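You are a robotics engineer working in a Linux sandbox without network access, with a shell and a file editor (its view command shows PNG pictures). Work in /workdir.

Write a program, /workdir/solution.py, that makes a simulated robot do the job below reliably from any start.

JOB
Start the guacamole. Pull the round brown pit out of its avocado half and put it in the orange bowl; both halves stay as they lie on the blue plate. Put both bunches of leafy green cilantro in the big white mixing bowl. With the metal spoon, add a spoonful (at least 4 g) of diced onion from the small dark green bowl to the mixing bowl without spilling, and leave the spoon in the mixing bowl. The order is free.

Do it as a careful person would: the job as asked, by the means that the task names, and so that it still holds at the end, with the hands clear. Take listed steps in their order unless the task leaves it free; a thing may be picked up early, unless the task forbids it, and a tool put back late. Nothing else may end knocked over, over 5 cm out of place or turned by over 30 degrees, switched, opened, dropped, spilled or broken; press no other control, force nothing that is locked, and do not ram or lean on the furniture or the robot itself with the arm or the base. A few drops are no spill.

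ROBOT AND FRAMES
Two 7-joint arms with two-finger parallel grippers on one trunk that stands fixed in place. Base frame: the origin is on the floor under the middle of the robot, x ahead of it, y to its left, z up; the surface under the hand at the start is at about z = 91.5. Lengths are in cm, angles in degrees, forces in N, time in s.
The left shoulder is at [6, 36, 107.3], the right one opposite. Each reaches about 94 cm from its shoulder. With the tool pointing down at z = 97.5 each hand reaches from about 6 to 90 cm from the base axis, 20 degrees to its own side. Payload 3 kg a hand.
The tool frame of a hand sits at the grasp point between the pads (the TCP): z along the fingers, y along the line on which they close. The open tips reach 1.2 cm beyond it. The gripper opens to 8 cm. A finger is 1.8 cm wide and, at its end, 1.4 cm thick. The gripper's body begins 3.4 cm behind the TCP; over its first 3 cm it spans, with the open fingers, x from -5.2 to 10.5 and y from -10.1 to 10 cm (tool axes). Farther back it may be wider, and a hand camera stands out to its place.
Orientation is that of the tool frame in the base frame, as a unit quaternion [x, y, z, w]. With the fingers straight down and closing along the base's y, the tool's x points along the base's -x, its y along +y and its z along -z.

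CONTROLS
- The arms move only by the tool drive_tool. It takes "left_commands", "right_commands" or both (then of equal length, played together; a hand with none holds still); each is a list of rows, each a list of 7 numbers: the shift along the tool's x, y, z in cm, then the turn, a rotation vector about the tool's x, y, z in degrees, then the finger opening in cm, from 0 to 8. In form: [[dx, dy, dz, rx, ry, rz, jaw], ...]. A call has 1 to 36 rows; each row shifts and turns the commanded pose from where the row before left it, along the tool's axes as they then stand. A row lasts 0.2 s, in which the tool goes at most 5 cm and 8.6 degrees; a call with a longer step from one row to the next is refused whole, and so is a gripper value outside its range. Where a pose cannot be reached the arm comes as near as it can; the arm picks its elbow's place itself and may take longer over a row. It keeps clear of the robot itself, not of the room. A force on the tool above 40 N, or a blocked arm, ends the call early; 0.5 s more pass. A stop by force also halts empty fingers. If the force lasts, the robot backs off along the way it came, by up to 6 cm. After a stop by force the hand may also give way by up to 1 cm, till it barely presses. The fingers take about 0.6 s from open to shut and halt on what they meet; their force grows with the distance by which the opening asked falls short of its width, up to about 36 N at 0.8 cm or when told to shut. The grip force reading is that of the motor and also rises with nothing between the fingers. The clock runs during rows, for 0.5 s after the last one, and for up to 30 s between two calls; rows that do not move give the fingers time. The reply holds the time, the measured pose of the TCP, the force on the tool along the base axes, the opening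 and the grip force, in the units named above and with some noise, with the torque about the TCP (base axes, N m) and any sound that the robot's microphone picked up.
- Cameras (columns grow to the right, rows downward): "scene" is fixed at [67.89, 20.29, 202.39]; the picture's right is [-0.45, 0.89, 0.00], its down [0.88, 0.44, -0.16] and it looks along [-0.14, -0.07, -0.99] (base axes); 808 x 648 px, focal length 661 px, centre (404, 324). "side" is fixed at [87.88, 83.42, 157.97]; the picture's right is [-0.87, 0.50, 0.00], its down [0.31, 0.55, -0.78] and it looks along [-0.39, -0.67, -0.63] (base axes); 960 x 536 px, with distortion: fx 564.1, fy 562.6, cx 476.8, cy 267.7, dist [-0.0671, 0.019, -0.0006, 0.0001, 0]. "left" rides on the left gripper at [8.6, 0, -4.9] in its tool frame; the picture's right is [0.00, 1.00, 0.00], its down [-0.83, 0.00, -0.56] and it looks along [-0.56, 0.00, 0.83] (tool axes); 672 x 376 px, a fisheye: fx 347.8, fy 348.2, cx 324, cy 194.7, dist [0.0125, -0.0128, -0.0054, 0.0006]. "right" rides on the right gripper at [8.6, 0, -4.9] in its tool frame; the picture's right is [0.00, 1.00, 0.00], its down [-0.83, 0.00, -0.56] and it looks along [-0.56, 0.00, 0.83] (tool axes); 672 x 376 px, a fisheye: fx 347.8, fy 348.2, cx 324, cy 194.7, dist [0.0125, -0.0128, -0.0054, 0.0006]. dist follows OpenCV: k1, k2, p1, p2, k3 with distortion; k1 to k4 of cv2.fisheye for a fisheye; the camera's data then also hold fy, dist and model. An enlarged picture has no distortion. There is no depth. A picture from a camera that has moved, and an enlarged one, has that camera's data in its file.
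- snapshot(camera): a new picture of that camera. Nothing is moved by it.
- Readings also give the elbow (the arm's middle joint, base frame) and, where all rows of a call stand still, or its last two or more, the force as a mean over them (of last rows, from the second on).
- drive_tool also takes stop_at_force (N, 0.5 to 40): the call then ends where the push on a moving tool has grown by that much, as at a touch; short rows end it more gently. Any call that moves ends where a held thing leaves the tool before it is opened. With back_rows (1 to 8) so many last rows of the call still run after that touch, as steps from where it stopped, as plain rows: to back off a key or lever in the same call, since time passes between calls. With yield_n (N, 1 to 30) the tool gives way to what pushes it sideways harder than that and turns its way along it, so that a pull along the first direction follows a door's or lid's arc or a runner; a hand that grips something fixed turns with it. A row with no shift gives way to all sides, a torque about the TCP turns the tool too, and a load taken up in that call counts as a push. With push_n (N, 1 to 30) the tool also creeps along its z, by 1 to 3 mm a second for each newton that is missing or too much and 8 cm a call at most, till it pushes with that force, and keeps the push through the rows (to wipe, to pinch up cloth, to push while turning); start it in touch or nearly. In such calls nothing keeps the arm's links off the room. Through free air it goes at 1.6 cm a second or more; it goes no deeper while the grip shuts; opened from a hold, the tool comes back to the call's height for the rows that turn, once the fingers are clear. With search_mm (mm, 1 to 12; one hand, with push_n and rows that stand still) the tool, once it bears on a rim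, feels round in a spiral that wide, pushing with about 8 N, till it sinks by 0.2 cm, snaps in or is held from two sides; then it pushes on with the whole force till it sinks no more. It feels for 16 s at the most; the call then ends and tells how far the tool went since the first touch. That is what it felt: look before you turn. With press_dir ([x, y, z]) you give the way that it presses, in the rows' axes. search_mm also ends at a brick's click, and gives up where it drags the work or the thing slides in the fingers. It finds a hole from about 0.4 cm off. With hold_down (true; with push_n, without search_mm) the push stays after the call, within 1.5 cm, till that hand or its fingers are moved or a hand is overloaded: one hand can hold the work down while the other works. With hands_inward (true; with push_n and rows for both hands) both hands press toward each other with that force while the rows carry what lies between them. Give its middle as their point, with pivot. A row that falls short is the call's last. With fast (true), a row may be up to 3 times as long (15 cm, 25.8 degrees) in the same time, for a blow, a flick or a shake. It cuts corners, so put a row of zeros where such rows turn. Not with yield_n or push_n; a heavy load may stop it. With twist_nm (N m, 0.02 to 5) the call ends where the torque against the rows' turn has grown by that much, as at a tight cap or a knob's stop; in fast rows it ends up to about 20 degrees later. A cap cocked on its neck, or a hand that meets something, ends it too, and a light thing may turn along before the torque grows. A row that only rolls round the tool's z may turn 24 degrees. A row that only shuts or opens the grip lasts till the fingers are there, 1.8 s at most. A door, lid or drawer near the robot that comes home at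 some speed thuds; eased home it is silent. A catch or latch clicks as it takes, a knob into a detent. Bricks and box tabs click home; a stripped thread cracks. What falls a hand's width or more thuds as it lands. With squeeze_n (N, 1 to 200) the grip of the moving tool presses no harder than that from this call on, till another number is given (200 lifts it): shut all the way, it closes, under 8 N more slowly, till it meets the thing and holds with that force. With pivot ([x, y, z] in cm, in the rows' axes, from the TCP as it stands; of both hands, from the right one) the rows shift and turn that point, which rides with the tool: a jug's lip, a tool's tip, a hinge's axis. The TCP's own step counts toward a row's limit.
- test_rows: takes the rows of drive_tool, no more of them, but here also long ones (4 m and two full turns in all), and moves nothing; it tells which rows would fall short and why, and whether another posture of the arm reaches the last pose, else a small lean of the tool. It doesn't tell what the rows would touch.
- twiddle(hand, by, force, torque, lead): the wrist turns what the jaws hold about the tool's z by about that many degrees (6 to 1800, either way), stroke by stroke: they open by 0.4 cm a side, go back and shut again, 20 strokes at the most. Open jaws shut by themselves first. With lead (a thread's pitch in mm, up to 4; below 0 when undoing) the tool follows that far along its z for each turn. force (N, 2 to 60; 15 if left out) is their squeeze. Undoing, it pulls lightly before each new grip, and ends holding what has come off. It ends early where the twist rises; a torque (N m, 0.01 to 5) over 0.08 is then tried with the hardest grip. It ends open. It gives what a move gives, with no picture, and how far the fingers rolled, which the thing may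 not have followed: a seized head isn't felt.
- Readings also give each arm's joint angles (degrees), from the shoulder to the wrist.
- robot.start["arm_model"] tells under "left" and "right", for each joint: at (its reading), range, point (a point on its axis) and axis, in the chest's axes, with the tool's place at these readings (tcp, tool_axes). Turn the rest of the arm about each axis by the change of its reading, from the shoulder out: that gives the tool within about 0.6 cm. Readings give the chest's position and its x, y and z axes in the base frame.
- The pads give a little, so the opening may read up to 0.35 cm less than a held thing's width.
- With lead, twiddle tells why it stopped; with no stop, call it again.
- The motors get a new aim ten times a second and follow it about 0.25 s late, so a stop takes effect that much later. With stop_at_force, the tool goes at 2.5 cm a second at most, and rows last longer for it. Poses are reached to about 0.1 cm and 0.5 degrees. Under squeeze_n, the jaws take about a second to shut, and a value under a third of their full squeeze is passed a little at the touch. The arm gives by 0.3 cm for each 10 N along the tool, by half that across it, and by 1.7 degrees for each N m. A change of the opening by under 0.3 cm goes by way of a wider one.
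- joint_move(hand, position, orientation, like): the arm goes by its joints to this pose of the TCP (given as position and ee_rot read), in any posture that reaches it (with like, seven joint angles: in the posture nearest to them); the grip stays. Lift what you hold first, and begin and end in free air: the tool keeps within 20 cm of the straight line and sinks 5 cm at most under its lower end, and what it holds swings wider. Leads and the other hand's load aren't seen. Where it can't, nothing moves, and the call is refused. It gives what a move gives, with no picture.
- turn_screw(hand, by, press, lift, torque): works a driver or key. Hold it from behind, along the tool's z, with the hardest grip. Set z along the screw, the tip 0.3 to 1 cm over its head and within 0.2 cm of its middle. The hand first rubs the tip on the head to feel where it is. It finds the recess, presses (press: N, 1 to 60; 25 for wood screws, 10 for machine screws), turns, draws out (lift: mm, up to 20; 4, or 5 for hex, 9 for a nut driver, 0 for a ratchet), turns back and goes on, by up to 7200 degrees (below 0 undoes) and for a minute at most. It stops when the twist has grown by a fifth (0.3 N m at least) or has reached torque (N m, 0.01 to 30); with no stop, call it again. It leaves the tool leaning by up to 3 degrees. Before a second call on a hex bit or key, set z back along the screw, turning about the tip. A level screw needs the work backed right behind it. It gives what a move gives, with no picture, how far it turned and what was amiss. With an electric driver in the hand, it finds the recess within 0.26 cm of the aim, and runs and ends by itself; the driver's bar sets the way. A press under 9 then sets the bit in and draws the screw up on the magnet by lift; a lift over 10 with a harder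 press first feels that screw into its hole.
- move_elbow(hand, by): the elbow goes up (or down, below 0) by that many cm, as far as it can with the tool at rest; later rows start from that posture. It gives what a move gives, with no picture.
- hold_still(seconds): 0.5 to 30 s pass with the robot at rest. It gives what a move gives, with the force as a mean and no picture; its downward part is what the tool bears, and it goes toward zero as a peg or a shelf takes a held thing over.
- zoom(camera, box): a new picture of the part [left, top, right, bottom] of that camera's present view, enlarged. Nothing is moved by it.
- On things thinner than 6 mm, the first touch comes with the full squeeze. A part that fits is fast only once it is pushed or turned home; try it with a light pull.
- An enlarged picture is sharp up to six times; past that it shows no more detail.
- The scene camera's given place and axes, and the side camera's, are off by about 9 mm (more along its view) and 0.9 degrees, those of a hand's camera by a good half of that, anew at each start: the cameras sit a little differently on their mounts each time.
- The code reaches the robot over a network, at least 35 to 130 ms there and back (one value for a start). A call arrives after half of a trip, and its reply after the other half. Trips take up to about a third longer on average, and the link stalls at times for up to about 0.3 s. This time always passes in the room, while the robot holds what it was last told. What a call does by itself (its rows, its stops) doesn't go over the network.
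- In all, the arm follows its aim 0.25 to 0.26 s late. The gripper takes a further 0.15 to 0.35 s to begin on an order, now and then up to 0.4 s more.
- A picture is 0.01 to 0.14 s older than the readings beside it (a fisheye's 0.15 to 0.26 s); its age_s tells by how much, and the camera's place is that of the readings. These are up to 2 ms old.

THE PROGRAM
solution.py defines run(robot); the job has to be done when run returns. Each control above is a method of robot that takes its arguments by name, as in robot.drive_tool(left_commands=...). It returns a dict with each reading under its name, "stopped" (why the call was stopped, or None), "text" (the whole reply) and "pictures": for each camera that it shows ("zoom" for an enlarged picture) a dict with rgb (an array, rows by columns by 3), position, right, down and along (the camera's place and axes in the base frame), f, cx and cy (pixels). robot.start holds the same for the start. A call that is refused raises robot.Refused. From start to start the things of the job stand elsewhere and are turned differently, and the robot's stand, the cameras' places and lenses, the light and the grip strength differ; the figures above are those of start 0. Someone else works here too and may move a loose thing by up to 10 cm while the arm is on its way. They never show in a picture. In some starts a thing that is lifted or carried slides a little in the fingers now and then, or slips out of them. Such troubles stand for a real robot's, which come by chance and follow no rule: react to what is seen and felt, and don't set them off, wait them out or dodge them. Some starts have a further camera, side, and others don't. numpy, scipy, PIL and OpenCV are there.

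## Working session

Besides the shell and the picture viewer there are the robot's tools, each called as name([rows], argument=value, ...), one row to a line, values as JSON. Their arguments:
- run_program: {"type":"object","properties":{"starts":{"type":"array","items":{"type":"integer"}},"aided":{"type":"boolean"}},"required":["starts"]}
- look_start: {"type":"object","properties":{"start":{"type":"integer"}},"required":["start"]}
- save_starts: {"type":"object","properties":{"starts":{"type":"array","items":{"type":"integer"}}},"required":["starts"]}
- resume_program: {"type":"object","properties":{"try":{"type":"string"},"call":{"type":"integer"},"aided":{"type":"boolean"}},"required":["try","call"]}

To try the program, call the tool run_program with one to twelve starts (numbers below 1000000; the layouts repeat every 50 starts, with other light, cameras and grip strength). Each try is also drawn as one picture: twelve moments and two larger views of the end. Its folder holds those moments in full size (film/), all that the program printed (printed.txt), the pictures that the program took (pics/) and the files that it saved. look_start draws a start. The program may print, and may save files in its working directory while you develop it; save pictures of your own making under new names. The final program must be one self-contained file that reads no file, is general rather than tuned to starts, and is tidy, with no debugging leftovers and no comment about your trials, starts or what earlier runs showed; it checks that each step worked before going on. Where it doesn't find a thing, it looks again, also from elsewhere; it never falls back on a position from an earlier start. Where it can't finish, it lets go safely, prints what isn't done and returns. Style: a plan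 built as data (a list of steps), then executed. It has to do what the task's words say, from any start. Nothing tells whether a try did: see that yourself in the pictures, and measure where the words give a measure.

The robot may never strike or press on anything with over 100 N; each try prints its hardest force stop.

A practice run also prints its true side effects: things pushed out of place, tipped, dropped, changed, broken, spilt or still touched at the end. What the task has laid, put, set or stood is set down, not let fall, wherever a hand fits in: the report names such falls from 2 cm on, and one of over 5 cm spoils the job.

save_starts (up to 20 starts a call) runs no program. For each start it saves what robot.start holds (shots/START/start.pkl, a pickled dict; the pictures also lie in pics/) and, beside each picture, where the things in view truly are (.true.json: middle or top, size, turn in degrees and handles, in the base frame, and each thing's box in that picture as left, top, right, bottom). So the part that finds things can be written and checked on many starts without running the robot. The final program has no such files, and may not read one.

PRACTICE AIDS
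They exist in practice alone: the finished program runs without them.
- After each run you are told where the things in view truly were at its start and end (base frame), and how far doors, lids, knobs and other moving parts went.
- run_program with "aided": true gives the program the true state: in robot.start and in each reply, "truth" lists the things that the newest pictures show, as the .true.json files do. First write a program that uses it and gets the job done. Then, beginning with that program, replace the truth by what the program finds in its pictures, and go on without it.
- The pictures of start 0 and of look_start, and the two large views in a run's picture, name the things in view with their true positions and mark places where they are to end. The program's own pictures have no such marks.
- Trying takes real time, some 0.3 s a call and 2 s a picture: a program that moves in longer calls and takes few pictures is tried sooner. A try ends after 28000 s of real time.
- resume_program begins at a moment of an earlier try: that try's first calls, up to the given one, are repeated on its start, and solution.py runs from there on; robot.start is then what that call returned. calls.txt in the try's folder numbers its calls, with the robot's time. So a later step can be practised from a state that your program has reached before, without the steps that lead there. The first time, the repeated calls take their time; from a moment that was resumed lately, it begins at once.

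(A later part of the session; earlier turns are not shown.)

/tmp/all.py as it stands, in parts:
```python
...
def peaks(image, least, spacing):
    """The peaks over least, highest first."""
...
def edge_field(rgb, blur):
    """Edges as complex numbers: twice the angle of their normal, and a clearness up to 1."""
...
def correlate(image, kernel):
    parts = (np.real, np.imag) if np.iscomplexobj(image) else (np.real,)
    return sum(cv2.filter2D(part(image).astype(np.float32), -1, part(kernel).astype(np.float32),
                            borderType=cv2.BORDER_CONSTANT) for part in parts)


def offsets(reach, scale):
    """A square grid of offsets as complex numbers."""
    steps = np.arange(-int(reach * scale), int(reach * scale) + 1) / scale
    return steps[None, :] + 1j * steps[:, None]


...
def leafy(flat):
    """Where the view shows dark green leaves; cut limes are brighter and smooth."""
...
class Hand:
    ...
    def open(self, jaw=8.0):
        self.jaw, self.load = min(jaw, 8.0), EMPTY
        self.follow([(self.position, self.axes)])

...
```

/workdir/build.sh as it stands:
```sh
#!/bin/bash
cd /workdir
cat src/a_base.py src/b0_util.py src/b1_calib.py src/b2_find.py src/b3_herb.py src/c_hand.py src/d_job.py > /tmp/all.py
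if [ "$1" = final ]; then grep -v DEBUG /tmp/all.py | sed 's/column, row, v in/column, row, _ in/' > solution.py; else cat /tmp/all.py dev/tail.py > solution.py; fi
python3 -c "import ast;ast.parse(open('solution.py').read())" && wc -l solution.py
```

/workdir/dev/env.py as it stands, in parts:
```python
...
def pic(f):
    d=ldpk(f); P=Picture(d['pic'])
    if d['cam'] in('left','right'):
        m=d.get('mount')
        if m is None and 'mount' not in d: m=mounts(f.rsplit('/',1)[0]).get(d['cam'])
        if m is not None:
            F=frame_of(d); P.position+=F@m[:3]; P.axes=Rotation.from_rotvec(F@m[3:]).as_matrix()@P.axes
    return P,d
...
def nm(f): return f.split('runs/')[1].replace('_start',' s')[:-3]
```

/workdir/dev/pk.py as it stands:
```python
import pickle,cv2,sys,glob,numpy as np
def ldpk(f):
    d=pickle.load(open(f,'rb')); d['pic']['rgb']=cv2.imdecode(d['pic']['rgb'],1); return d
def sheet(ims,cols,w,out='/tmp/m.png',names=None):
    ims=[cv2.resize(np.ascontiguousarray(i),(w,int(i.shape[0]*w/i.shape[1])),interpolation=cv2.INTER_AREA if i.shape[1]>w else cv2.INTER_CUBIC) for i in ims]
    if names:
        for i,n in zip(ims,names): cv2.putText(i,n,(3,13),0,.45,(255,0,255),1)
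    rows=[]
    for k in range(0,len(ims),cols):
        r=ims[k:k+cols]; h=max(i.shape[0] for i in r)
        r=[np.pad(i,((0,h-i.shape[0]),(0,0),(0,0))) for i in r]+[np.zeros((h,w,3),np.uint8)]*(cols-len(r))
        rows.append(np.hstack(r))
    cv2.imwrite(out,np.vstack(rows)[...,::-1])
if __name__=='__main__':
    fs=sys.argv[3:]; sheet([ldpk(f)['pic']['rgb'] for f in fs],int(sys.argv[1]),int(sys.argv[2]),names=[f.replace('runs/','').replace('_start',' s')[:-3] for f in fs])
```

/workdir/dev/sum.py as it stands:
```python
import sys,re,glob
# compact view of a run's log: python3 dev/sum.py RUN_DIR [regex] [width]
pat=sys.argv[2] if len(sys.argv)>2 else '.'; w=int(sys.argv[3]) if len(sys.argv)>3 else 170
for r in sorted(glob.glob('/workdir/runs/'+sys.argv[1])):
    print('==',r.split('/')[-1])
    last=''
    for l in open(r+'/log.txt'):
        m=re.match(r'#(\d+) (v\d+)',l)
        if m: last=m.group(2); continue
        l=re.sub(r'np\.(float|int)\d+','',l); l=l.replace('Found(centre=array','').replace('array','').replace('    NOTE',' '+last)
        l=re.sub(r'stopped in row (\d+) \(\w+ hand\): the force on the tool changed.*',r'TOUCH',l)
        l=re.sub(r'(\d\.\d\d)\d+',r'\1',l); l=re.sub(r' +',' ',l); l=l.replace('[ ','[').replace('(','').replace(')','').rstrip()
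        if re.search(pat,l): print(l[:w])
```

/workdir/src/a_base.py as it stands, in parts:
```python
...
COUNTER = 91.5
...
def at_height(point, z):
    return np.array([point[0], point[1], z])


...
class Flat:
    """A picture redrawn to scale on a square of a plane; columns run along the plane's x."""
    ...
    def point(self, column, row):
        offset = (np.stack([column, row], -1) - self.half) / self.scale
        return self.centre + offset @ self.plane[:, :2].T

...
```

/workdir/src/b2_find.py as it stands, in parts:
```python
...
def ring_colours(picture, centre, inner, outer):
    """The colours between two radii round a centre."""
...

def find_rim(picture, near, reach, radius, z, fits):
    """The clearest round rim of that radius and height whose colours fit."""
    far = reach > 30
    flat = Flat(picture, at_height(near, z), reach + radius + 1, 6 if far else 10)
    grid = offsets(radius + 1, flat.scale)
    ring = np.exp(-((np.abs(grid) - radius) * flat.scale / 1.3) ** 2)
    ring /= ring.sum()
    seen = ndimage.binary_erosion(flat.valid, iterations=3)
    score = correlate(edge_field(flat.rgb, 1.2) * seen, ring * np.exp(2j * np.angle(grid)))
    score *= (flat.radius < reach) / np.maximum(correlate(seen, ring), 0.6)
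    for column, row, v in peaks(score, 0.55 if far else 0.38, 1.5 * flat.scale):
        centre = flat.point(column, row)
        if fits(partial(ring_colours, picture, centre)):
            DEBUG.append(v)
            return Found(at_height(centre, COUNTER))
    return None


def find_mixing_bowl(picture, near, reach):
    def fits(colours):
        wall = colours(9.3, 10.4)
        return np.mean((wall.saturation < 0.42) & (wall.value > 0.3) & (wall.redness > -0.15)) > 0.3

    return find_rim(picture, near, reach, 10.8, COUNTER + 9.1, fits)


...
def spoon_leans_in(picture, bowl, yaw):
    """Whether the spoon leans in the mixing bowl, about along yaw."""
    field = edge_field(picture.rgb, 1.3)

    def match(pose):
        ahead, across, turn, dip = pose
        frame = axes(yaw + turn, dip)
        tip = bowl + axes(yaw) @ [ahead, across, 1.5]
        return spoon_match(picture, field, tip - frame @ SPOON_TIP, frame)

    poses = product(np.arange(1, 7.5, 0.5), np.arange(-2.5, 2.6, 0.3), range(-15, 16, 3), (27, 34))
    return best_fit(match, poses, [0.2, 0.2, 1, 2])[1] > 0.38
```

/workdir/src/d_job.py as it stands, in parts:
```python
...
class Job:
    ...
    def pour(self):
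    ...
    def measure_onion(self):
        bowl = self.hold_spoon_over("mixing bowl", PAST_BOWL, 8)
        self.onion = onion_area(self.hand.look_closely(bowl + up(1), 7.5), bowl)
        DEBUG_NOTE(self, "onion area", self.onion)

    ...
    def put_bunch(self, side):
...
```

View /tmp/m.png

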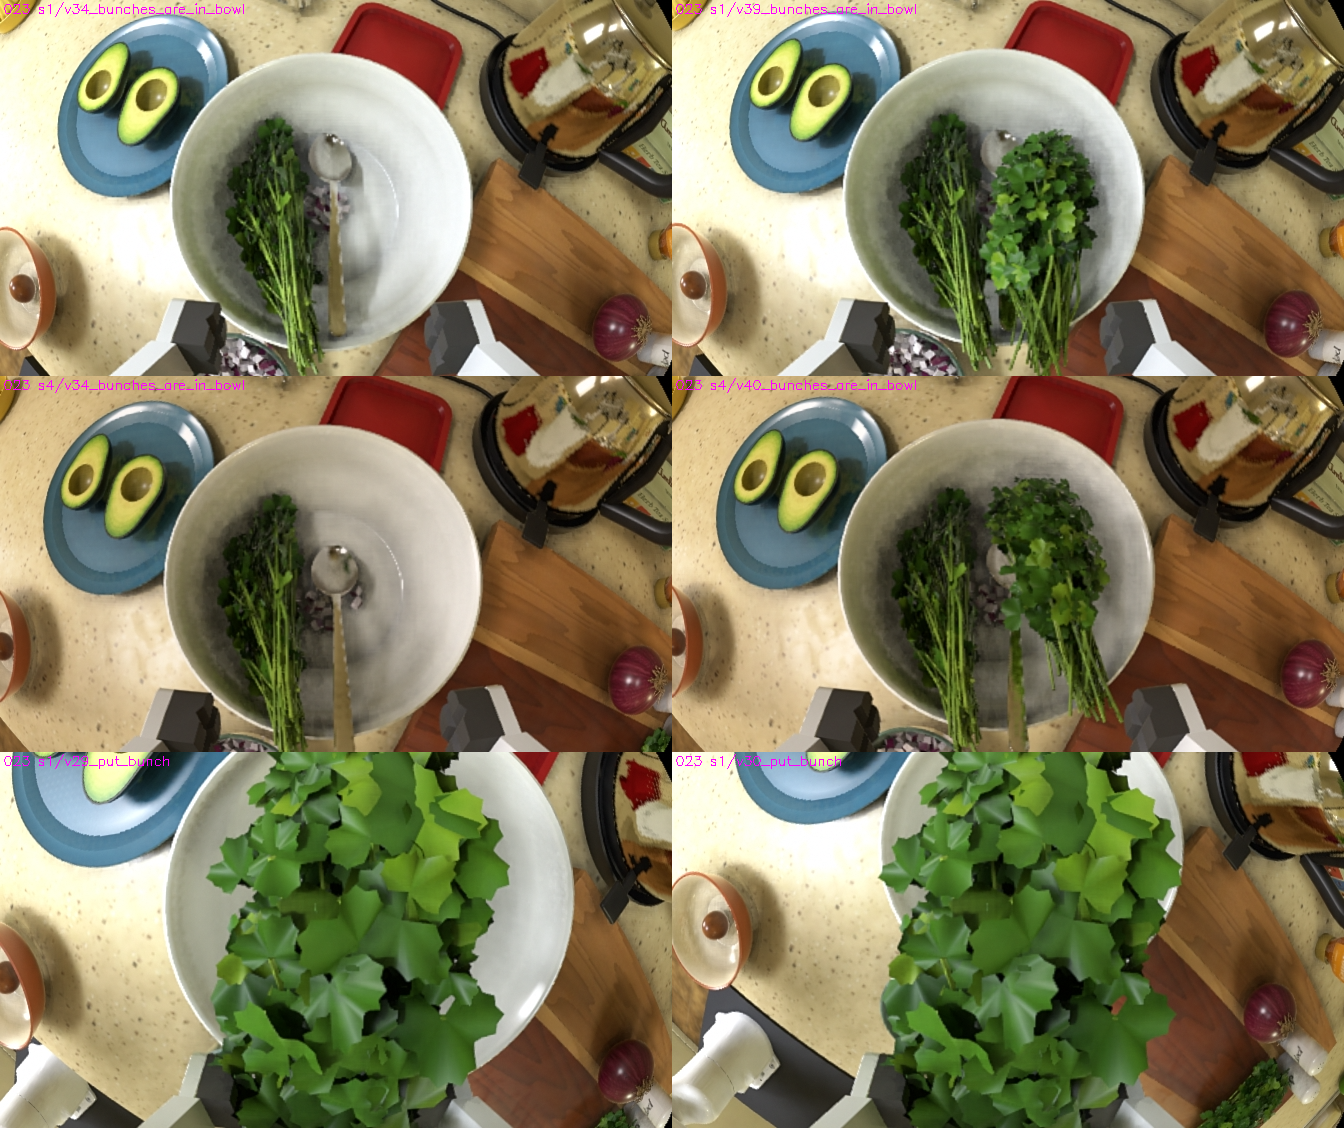

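```bash
cd /workdir; cat > /tmp/t2.py <<'EOF'
exec(open('/workdir/dev/env.py').read())
fs=[f for f in sorted(glob.glob('/workdir/runs/023_start*/v*put_bunch.pk'))+sorted(glob.glob('/workdir/runs/022_start6/v*put_bunch.pk'))+sorted(glob.glob('/workdir/runs/021*/v*herbover*.pk'))+sorted(glob.glob('/workdir/runs/023_start13/v*pour.pk'))]
def test(P,near,mask):
    radius,z=10.8,100.6
    flat = Flat(P, at_height(near, z), 13 + radius + 1, 10)
    grid = offsets(radius + 1, flat.scale)
    ring = np.exp(-((np.abs(grid) - radius) * flat.scale / 1.3) ** 2); ring /= ring.sum()
    ok=flat.valid
    if mask: ok=ok&~ndimage.binary_closing(leafy(flat),iterations=5)
    seen = ndimage.binary_erosion(ok, iterations=3)
    score = correlate(edge_field(flat.rgb, 1.2) * seen, ring * np.exp(2j * np.angle(grid)))
    sh=correlate(seen, ring)
    score *= (flat.radius < 13) / np.maximum(sh, 0.6)
    ps=list(peaks(score,0.1,15))[:2]
    c,r,v=ps[0]; centre=flat.point(c,r); wall=ring_colours(P,centre,9.3,10.4)
    return np.array([*(centre-near)[:2],v,ps[1][2] if len(ps)>1 else 0,sh[int(r),int(c)],np.mean((wall.saturation < 0.42) & (wall.value > 0.3) & (wall.redness > -0.15))])
for f in fs:
    P,d=pic(f)
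    if d['cam']=='scene': continue
    bowl=np.array(d['T']['mixing bowl'][0]['centre'])
    print(nm(f),'z%.0f'%P.position[2],test(P,bowl,0),test(P,bowl,1))
EOF
python3 /tmp/t2.py
```

```text
023 s1/v29_put_bunch z117 [ 0.11 -0.5   0.37  0.26  0.8   0.62] [ 0.1  -0.47  0.61  0.39  0.57  0.62]
023 s1/v30_put_bunch z125 [0.29 0.12 0.33 0.17 0.72 0.33] [ 0.14 -0.13  0.37  0.18  0.43  0.35]
023 s1/v31_put_bunch z133 [ 5.4  -2.51  0.23  0.2   0.58  0.07] [0.64 0.37 0.2  0.16 0.41 0.22]
023 s1/v33_put_bunch z117 [ 0.33 -0.25  0.4   0.24  0.9   0.51] [ 0.32 -0.29  0.61  0.32  0.62  0.51]
023 s1/v38_put_bunch z117 [-0.08 -0.29  0.5   0.29  0.79  0.62] [-0.09 -0.29  0.62  0.34  0.51  0.62]
023 s13/v32_put_bunch z115 [-0.87 -0.17  0.36  0.31  0.76  0.61] [-0.86 -0.1   0.52  0.35  0.5   0.61]
023 s13/v33_put_bunch z124 [-0.52 -0.09  0.39  0.2   0.76  0.44] [-0.5  -0.21  0.45  0.26  0.44  0.45]
023 s13/v38_put_bunch z115 [-0.57  0.4   0.57  0.31  0.77  0.68] [-0.56  0.36  0.6   0.36  0.74  0.68]
023 s13/v43_put_bunch z115 [-0.54  0.1   0.42  0.28  0.77  0.51] [-0.5   0.09  0.55  0.37  0.55  0.51]
023 s4/v29_put_bunch z116 [ 0.32 -0.31  0.34  0.3   0.78  0.58] [ 0.3  -0.32  0.56  0.4   0.51  0.58]
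023 s4/v30_put_bunch z124 [1.19 0.62 0.23 0.21 0.69 0.21] [0.37 0.41 0.25 0.23 0.28 0.23]
023 s4/v31_put_bunch z132 [-2.98 -5.8   0.18  0.18  0.95  0.01] [-1.39 -0.21  0.12  0.11  0.15  0.17]
023 s4/v33_put_bunch z116 [ 0.49 -0.09  0.49  0.31  0.74  0.45] [ 0.47 -0.09  0.56  0.37  0.53  0.45]
023 s4/v39_put_bunch z116 [-0.   -0.25  0.47  0.27  0.8   0.47] [-0.01 -0.28  0.58  0.32  0.51  0.48]
023 s6/v31_put_bunch z117 [ 0.06 -0.38  0.38  0.26  0.8   0.62] [ 0.19 -0.33  0.58  0.39  0.58  0.63]
023 s6/v37_put_bunch z117 [-0.06 -0.2   0.51  0.26  0.8   0.62] [ 0.   -0.18  0.66  0.34  0.56  0.62]
022 s6/v44_put_bunch z117 [-0.15 -0.46  0.41  0.22  0.8   0.6 ] [-0.11 -0.43  0.57  0.34  0.54  0.59]
022 s6/v50_put_bunch z116 [-0.15 -0.18  0.54  0.26  0.79  0.68] [-0.14 -0.18  0.71  0.31  0.56  0.68]
021 s10/v27_herbover0 z118 [ 0.21 -0.78  0.52  0.2   0.91  0.53] [ 0.28 -0.7   0.75  0.27  0.64  0.53]
021 s10/v33_herbover1 z118 [ 0.3  -0.68  0.54  0.24  0.87  0.53] [ 0.25 -0.68  0.82  0.28  0.59  0.52]
021 s13/v24_herbover0 z115 [-0.63 -0.21  0.35  0.29  0.71  0.55] [-0.72  0.32  0.43  0.28  0.5   0.55]
021 s2/v27_herbover0 z119 [-0.2   0.06  0.56  0.23  0.79  0.64] [-0.18  0.06  0.69  0.27  0.63  0.64]
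021 s2/v33_herbover1 z119 [-0.09 -0.06  0.53  0.24  0.78  0.66] [-0.11 -0.07  0.68  0.28  0.58  0.66]
021 s3/v27_herbover0 z118 [0.06 0.33 0.53 0.19 0.91 0.54] [0.04 0.32 0.76 0.25 0.62 0.54]
021 s3/v33_herbover1 z118 [0.18 0.2  0.46 0.21 0.86 0.49] [0.17 0.21 0.64 0.27 0.58 0.48]
021 s6/v27_herbover0 z117 [-0.61  0.49  0.45  0.22  0.79  0.49] [-0.59  0.46  0.61  0.29  0.47  0.48]
021 s6/v33_herbover1 z117 [-0.75  0.38  0.54  0.22  0.8   0.54] [-0.72  0.47  0.74  0.31  0.59  0.54]
021 s7/v27_herbover0 z117 [ 0.2  -1.15  0.44  0.28  0.82  0.47] [ 0.12 -1.23  0.52  0.41  0.47  0.47]
021 s7/v33_herbover1 z117 [ 0.08 -0.38  0.46  0.19  0.79  0.5 ] [-0.19 -0.77  0.6   0.28  0.51  0.49]
023 s13/v17_add_onion-pour z113 [-0.49  0.21  0.5   0.37  0.63  0.92] [-0.49  0.21  0.5   0.37  0.63  0.92]
023 s13/v23_add_onion-pour z113 [-0.47  0.26  0.56  0.33  0.61  0.89] [-0.47  0.26  0.56  0.33  0.61  0.89]
```

```bash
cd /workdir; python3 - <<'EOF'
exec(open('/dev/stdin').read()) if 0 else None
open('dev/ed.py','w').write('''
H='/workdir/src/c_hand.py'; J='/workdir/src/d_job.py'; F='/workdir/src/b2_find.py'; B='/workdir/src/b3_herb.py'; A='/workdir/src/a_base.py'
def sub(path, old, new, count=1):
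    s=open(path).read()
    assert s.count(old)>=1, (path, old)
    open(path,'w').write(s.replace(old,new) if count==0 else s.replace(old,new,count))
def between(path,a,b,new):
    s=open(path).read(); i=s.index(a); j=s.index(b,i); open(path,'w').write(s[:i]+new+s[j:])
''')
exec(open('dev/ed.py').read())
sub(F,'def find_rim(picture, near, reach, radius, z, fits):','def find_rim(picture, near, reach, radius, z, fits, behind_leaves=False):')
sub(F,'''    seen = ndimage.binary_erosion(flat.valid, iterations=3)
    score = correlate(edge_field(flat.rgb, 1.2)''','''    hidden = ndimage.binary_closing(leafy(flat), iterations=5) & behind_leaves
    seen = ndimage.binary_erosion(flat.valid & ~hidden, iterations=3)
    score = correlate(edge_field(flat.rgb, 1.2)''')
sub(F,'10.8, COUNTER + 9.1, fits)','10.8, COUNTER + 9.1, fits, behind_leaves=True)')
EOF
python3 dev/sum.py 023_start13 'measure_onion|v18|v19|v20' 190; python3 dev/pk.py 3 500 runs/023_start13/v1[6-9]* runs/023_start13/v20* runs/023_start13/v26*
```

```text
== 023_start13
#66 142.5 travel<approach<hold_spoon_over<measure_onion<add_onion [51.39 -39.47 106.12] w 0.87 F [0.7, -0.5, -0.2] [-34 -25 36 148 -27 41 -95]
 v18 mixing bowl None []
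#68 144.6 move<rise<sight<approach<hold_spoon_over<measure_onion<add_onion [51.55 -39.55 113.95] w 0.87 F [0.2, -0.2, -0.1] [-29 -30 31 141 -22 51 -103]
 v19 mixing bowl [61.67, -40.68, 91.5 ], yaw=0.0 err [0.47 0.02] yaw 135.0 [0.49]
 v20 onion area 7.36 []
#85 186.3 travel<approach<hold_spoon_over<measure_onion<add_onion [51.31 -39.35 105.85] w 0.86 F [0.2, 0.9, -0.6] [-35 -26 38 148 -26 40 -96]
#87 188.5 move<rise<sight<approach<hold_spoon_over<measure_onion<add_onion [51.38 -39.35 113.92] w 0.86 F [-0.1, -0.5, -0.8] [-31 -31 33 142 -20 50 -105]
```

View /tmp/m.png

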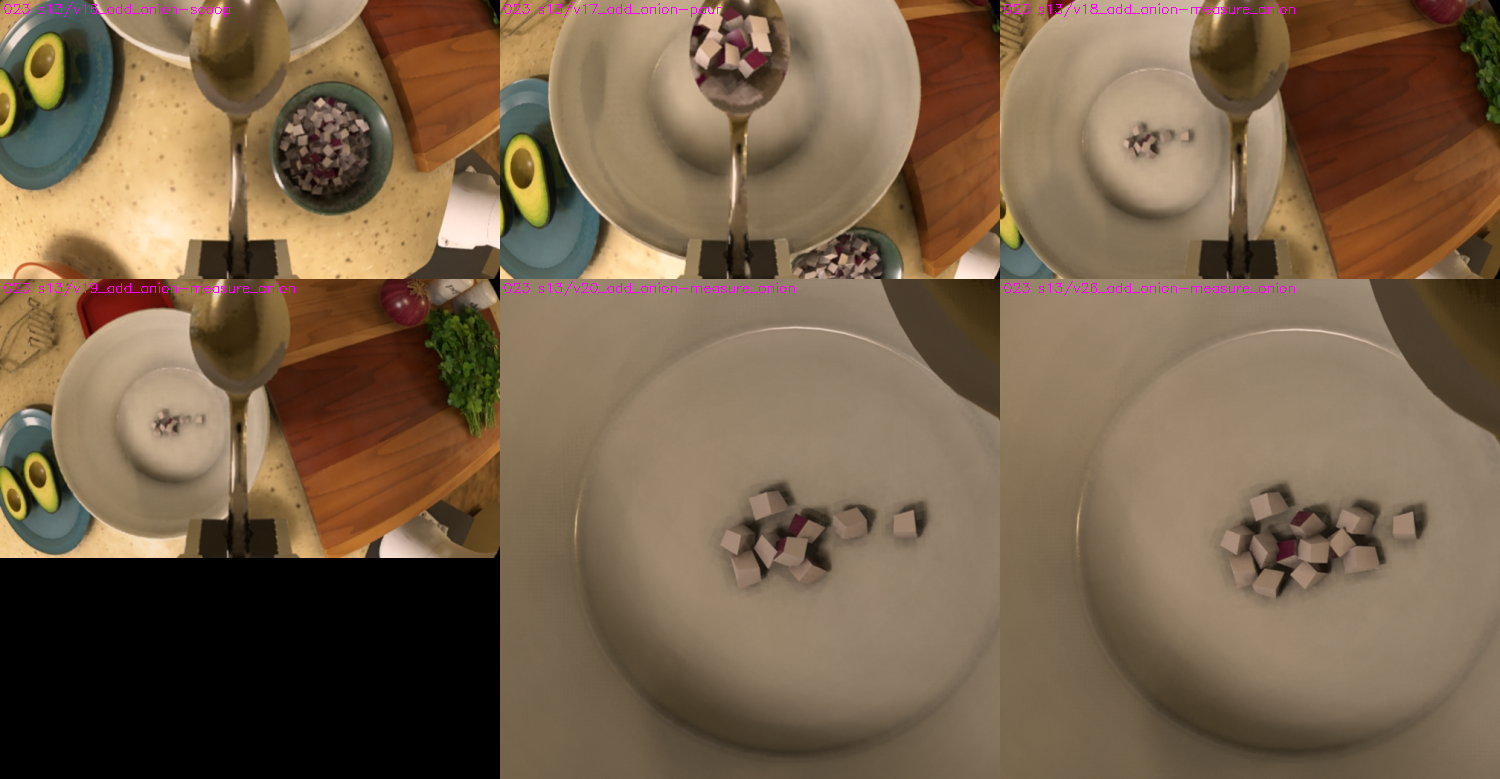

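```bash
cd /workdir; python3 - <<'EOF'
exec(open('/workdir/dev/env.py').read())
for f in sorted(glob.glob('runs/023_*/v*measure_onion.pk')):
    d=ldpk(f)
    if 'zoom' in str(d['pic'].get('model','zoom')): print(nm('/workdir/'+f),list(d['T'].keys())[:0],d['T']['mixing bowl'],d['T']['onion prep bowl'][0].get('contents'))
print(list(d['T']))
EOF
grep -rn "0.4 g\|grams\|_g\b" dev/*.py | head; grep -h " g\b" runs/0*/printed.txt | sort | uniq -c | head
```

```text
023 s1/v20_add_onion-measure_onion [] [{'name': 'mixing bowl', 'centre': [72.0, 14.5, 96.3], 'size': [22.0, 22.0, 9.6], 'yaw': 180.0, 'tilt': 0, 'foot_top_z': [91.5, 101.1]}] None
023 s13/v20_add_onion-measure_onion [] [{'name': 'mixing bowl', 'centre': [61.2, -40.7, 96.3], 'size': [22.0, 22.0, 9.6], 'yaw': 135.0, 'tilt': 0, 'foot_top_z': [91.5, 101.1]}] None
023 s13/v26_add_onion-measure_onion [] [{'name': 'mixing bowl', 'centre': [61.2, -40.7, 96.3], 'size': [22.0, 22.0, 9.6], 'yaw': 135.0, 'tilt': 0, 'foot_top_z': [91.5, 101.1]}] None
023 s4/v20_add_onion-measure_onion [] [{'name': 'mixing bowl', 'centre': [77.0, 9.5, 96.3], 'size': [22.0, 22.0, 9.6], 'yaw': 180.0, 'tilt': 0, 'foot_top_z': [91.5, 101.1]}] None
023 s6/v21_add_onion-measure_onion [] [{'name': 'mixing bowl', 'centre': [72.0, 14.5, 96.3], 'size': [22.0, 22.0, 9.6], 'yaw': -180.0, 'tilt': 0, 'foot_top_z': [91.5, 101.1]}] None
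['avocado pit', 'serving bowl', 'cilantro bunch', 'mixing bowl', 'spoon', 'onion prep bowl', 'lime half', 'avocado', 'dishwasher power button', 'dishwasher start button', 'unpitted avocado flesh', 'avocado skin', 'blue plate', 'pitted avocado flesh', 'kettle switch', 'red tub lid', 'cutting board', 'potato masher', 'kettle base cord', 'kettle base plug', 'red onion', 'electric kettle', 'kettle lid']
      1 t1.8 right at [ 59.86 -20.   103.03] err [-0.14  0.    0.03] 0.3deg F [-0.2, 0.2, 0.1] T [-0.01, -0.01, -0.03] w 0.0 g 27.7  
      1 t10.1 right at [ 62.06 -23.49  96.68] err [0.06 0.01 1.18] 0.3deg F [0.2, 0.0, 0.1] T [-0.03, -0.01, 0.0] w 4.2 g 0.0 [15.9, 5.9, -3.1, 138.0, 2.9, 11.2, -3.9] stopped in row 10 (right hand): the force on the tool changed by as much as was asked; the commanded pose now lies on the row's line, as far along as the tool got
      1 t10.4 right at [ 61.96 -23.31  97.97] err [ -0.04  -0.11 -10.18] 0.2deg F [-1.3, 0.3, 0.6] T [-0.07, 0.0, -0.02] w 0.0 g 28.2  stopped in row 3 (right hand): the held thing left the tool; the commanded pose is now the measured one
      1 t10.6 left at [77.04 40.27 97.13] err [ 0.04 -0.11 -0.04] 0.2deg F [0.7, 0.2, -1.3] T [-0.01, -0.01, -0.01] w 3.02 g 36.1  
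      1 t10.6 left at [77.21 40.07 96.99] err [ 0.21 -0.13 -0.11] 0.2deg F [-0.3, 0.1, 0.8] T [0.01, -0.01, -0.02] w 3.06 g 36.4  
      1 t10.9 left at [76.99 40.23 96.97] err [-0.01  0.03  1.67] 0.5deg F [-0.2, 0.6, 1.1] T [-0.03, 0.0, -0.02] w 5.51 g 0.1 q [0.1, 34.3, -4.6, 84.4, 3.4, 61.3, -5.6] stop stopped in row 8 (left hand): the force on the tool changed by as much as was asked; the commanded pose now lies on the row's line, as far along as the tool got []
      1 t100.1 right at [ 66.97 -20.14  98.48] err [-0.03 -0.04  2.48] 0.0deg F [0.5, 0.1, 0.0] T [-0.01, -0.03, 0.01] w 7.99 g 0.1  stopped in row 11 (right hand): the force on the tool changed by as much as was asked; the commanded pose now lies on the row's line, as far along as the tool got
      1 t11.2 left at [42.8  18.89 93.07] err [-0.06 -0.01 -0.03] 0.4deg F [0.3, 0.1, -0.9] T [-0.02, -0.03, -0.01] w 0.88 g 35.9 [5.0, -10.0, 11.4, 155.2, 59.2, 43.0, 55.7] 
      1 t11.7 left at [77.04 40.26 96.42] err [ 0.04 -0.12 -0.05] 0.2deg F [-0.4, -0.6, -1.5] T [-0.02, 0.0, -0.04] w 3.02 g 36.1  
      1 t11.8 left at [77.01 40.13 97.14] err [ 0.02 -0.1   0.02] 0.3deg F [0.1, -1.3, 0.9] T [0.0, -0.04, 0.01] w 5.51 g 0.1 q [0.4, 34.4, -4.8, 84.0, 3.0, 61.8, -4.8] stop None []
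```

```bash
cd /workdir; ./build.sh
```

```text
1281 solution.py
```

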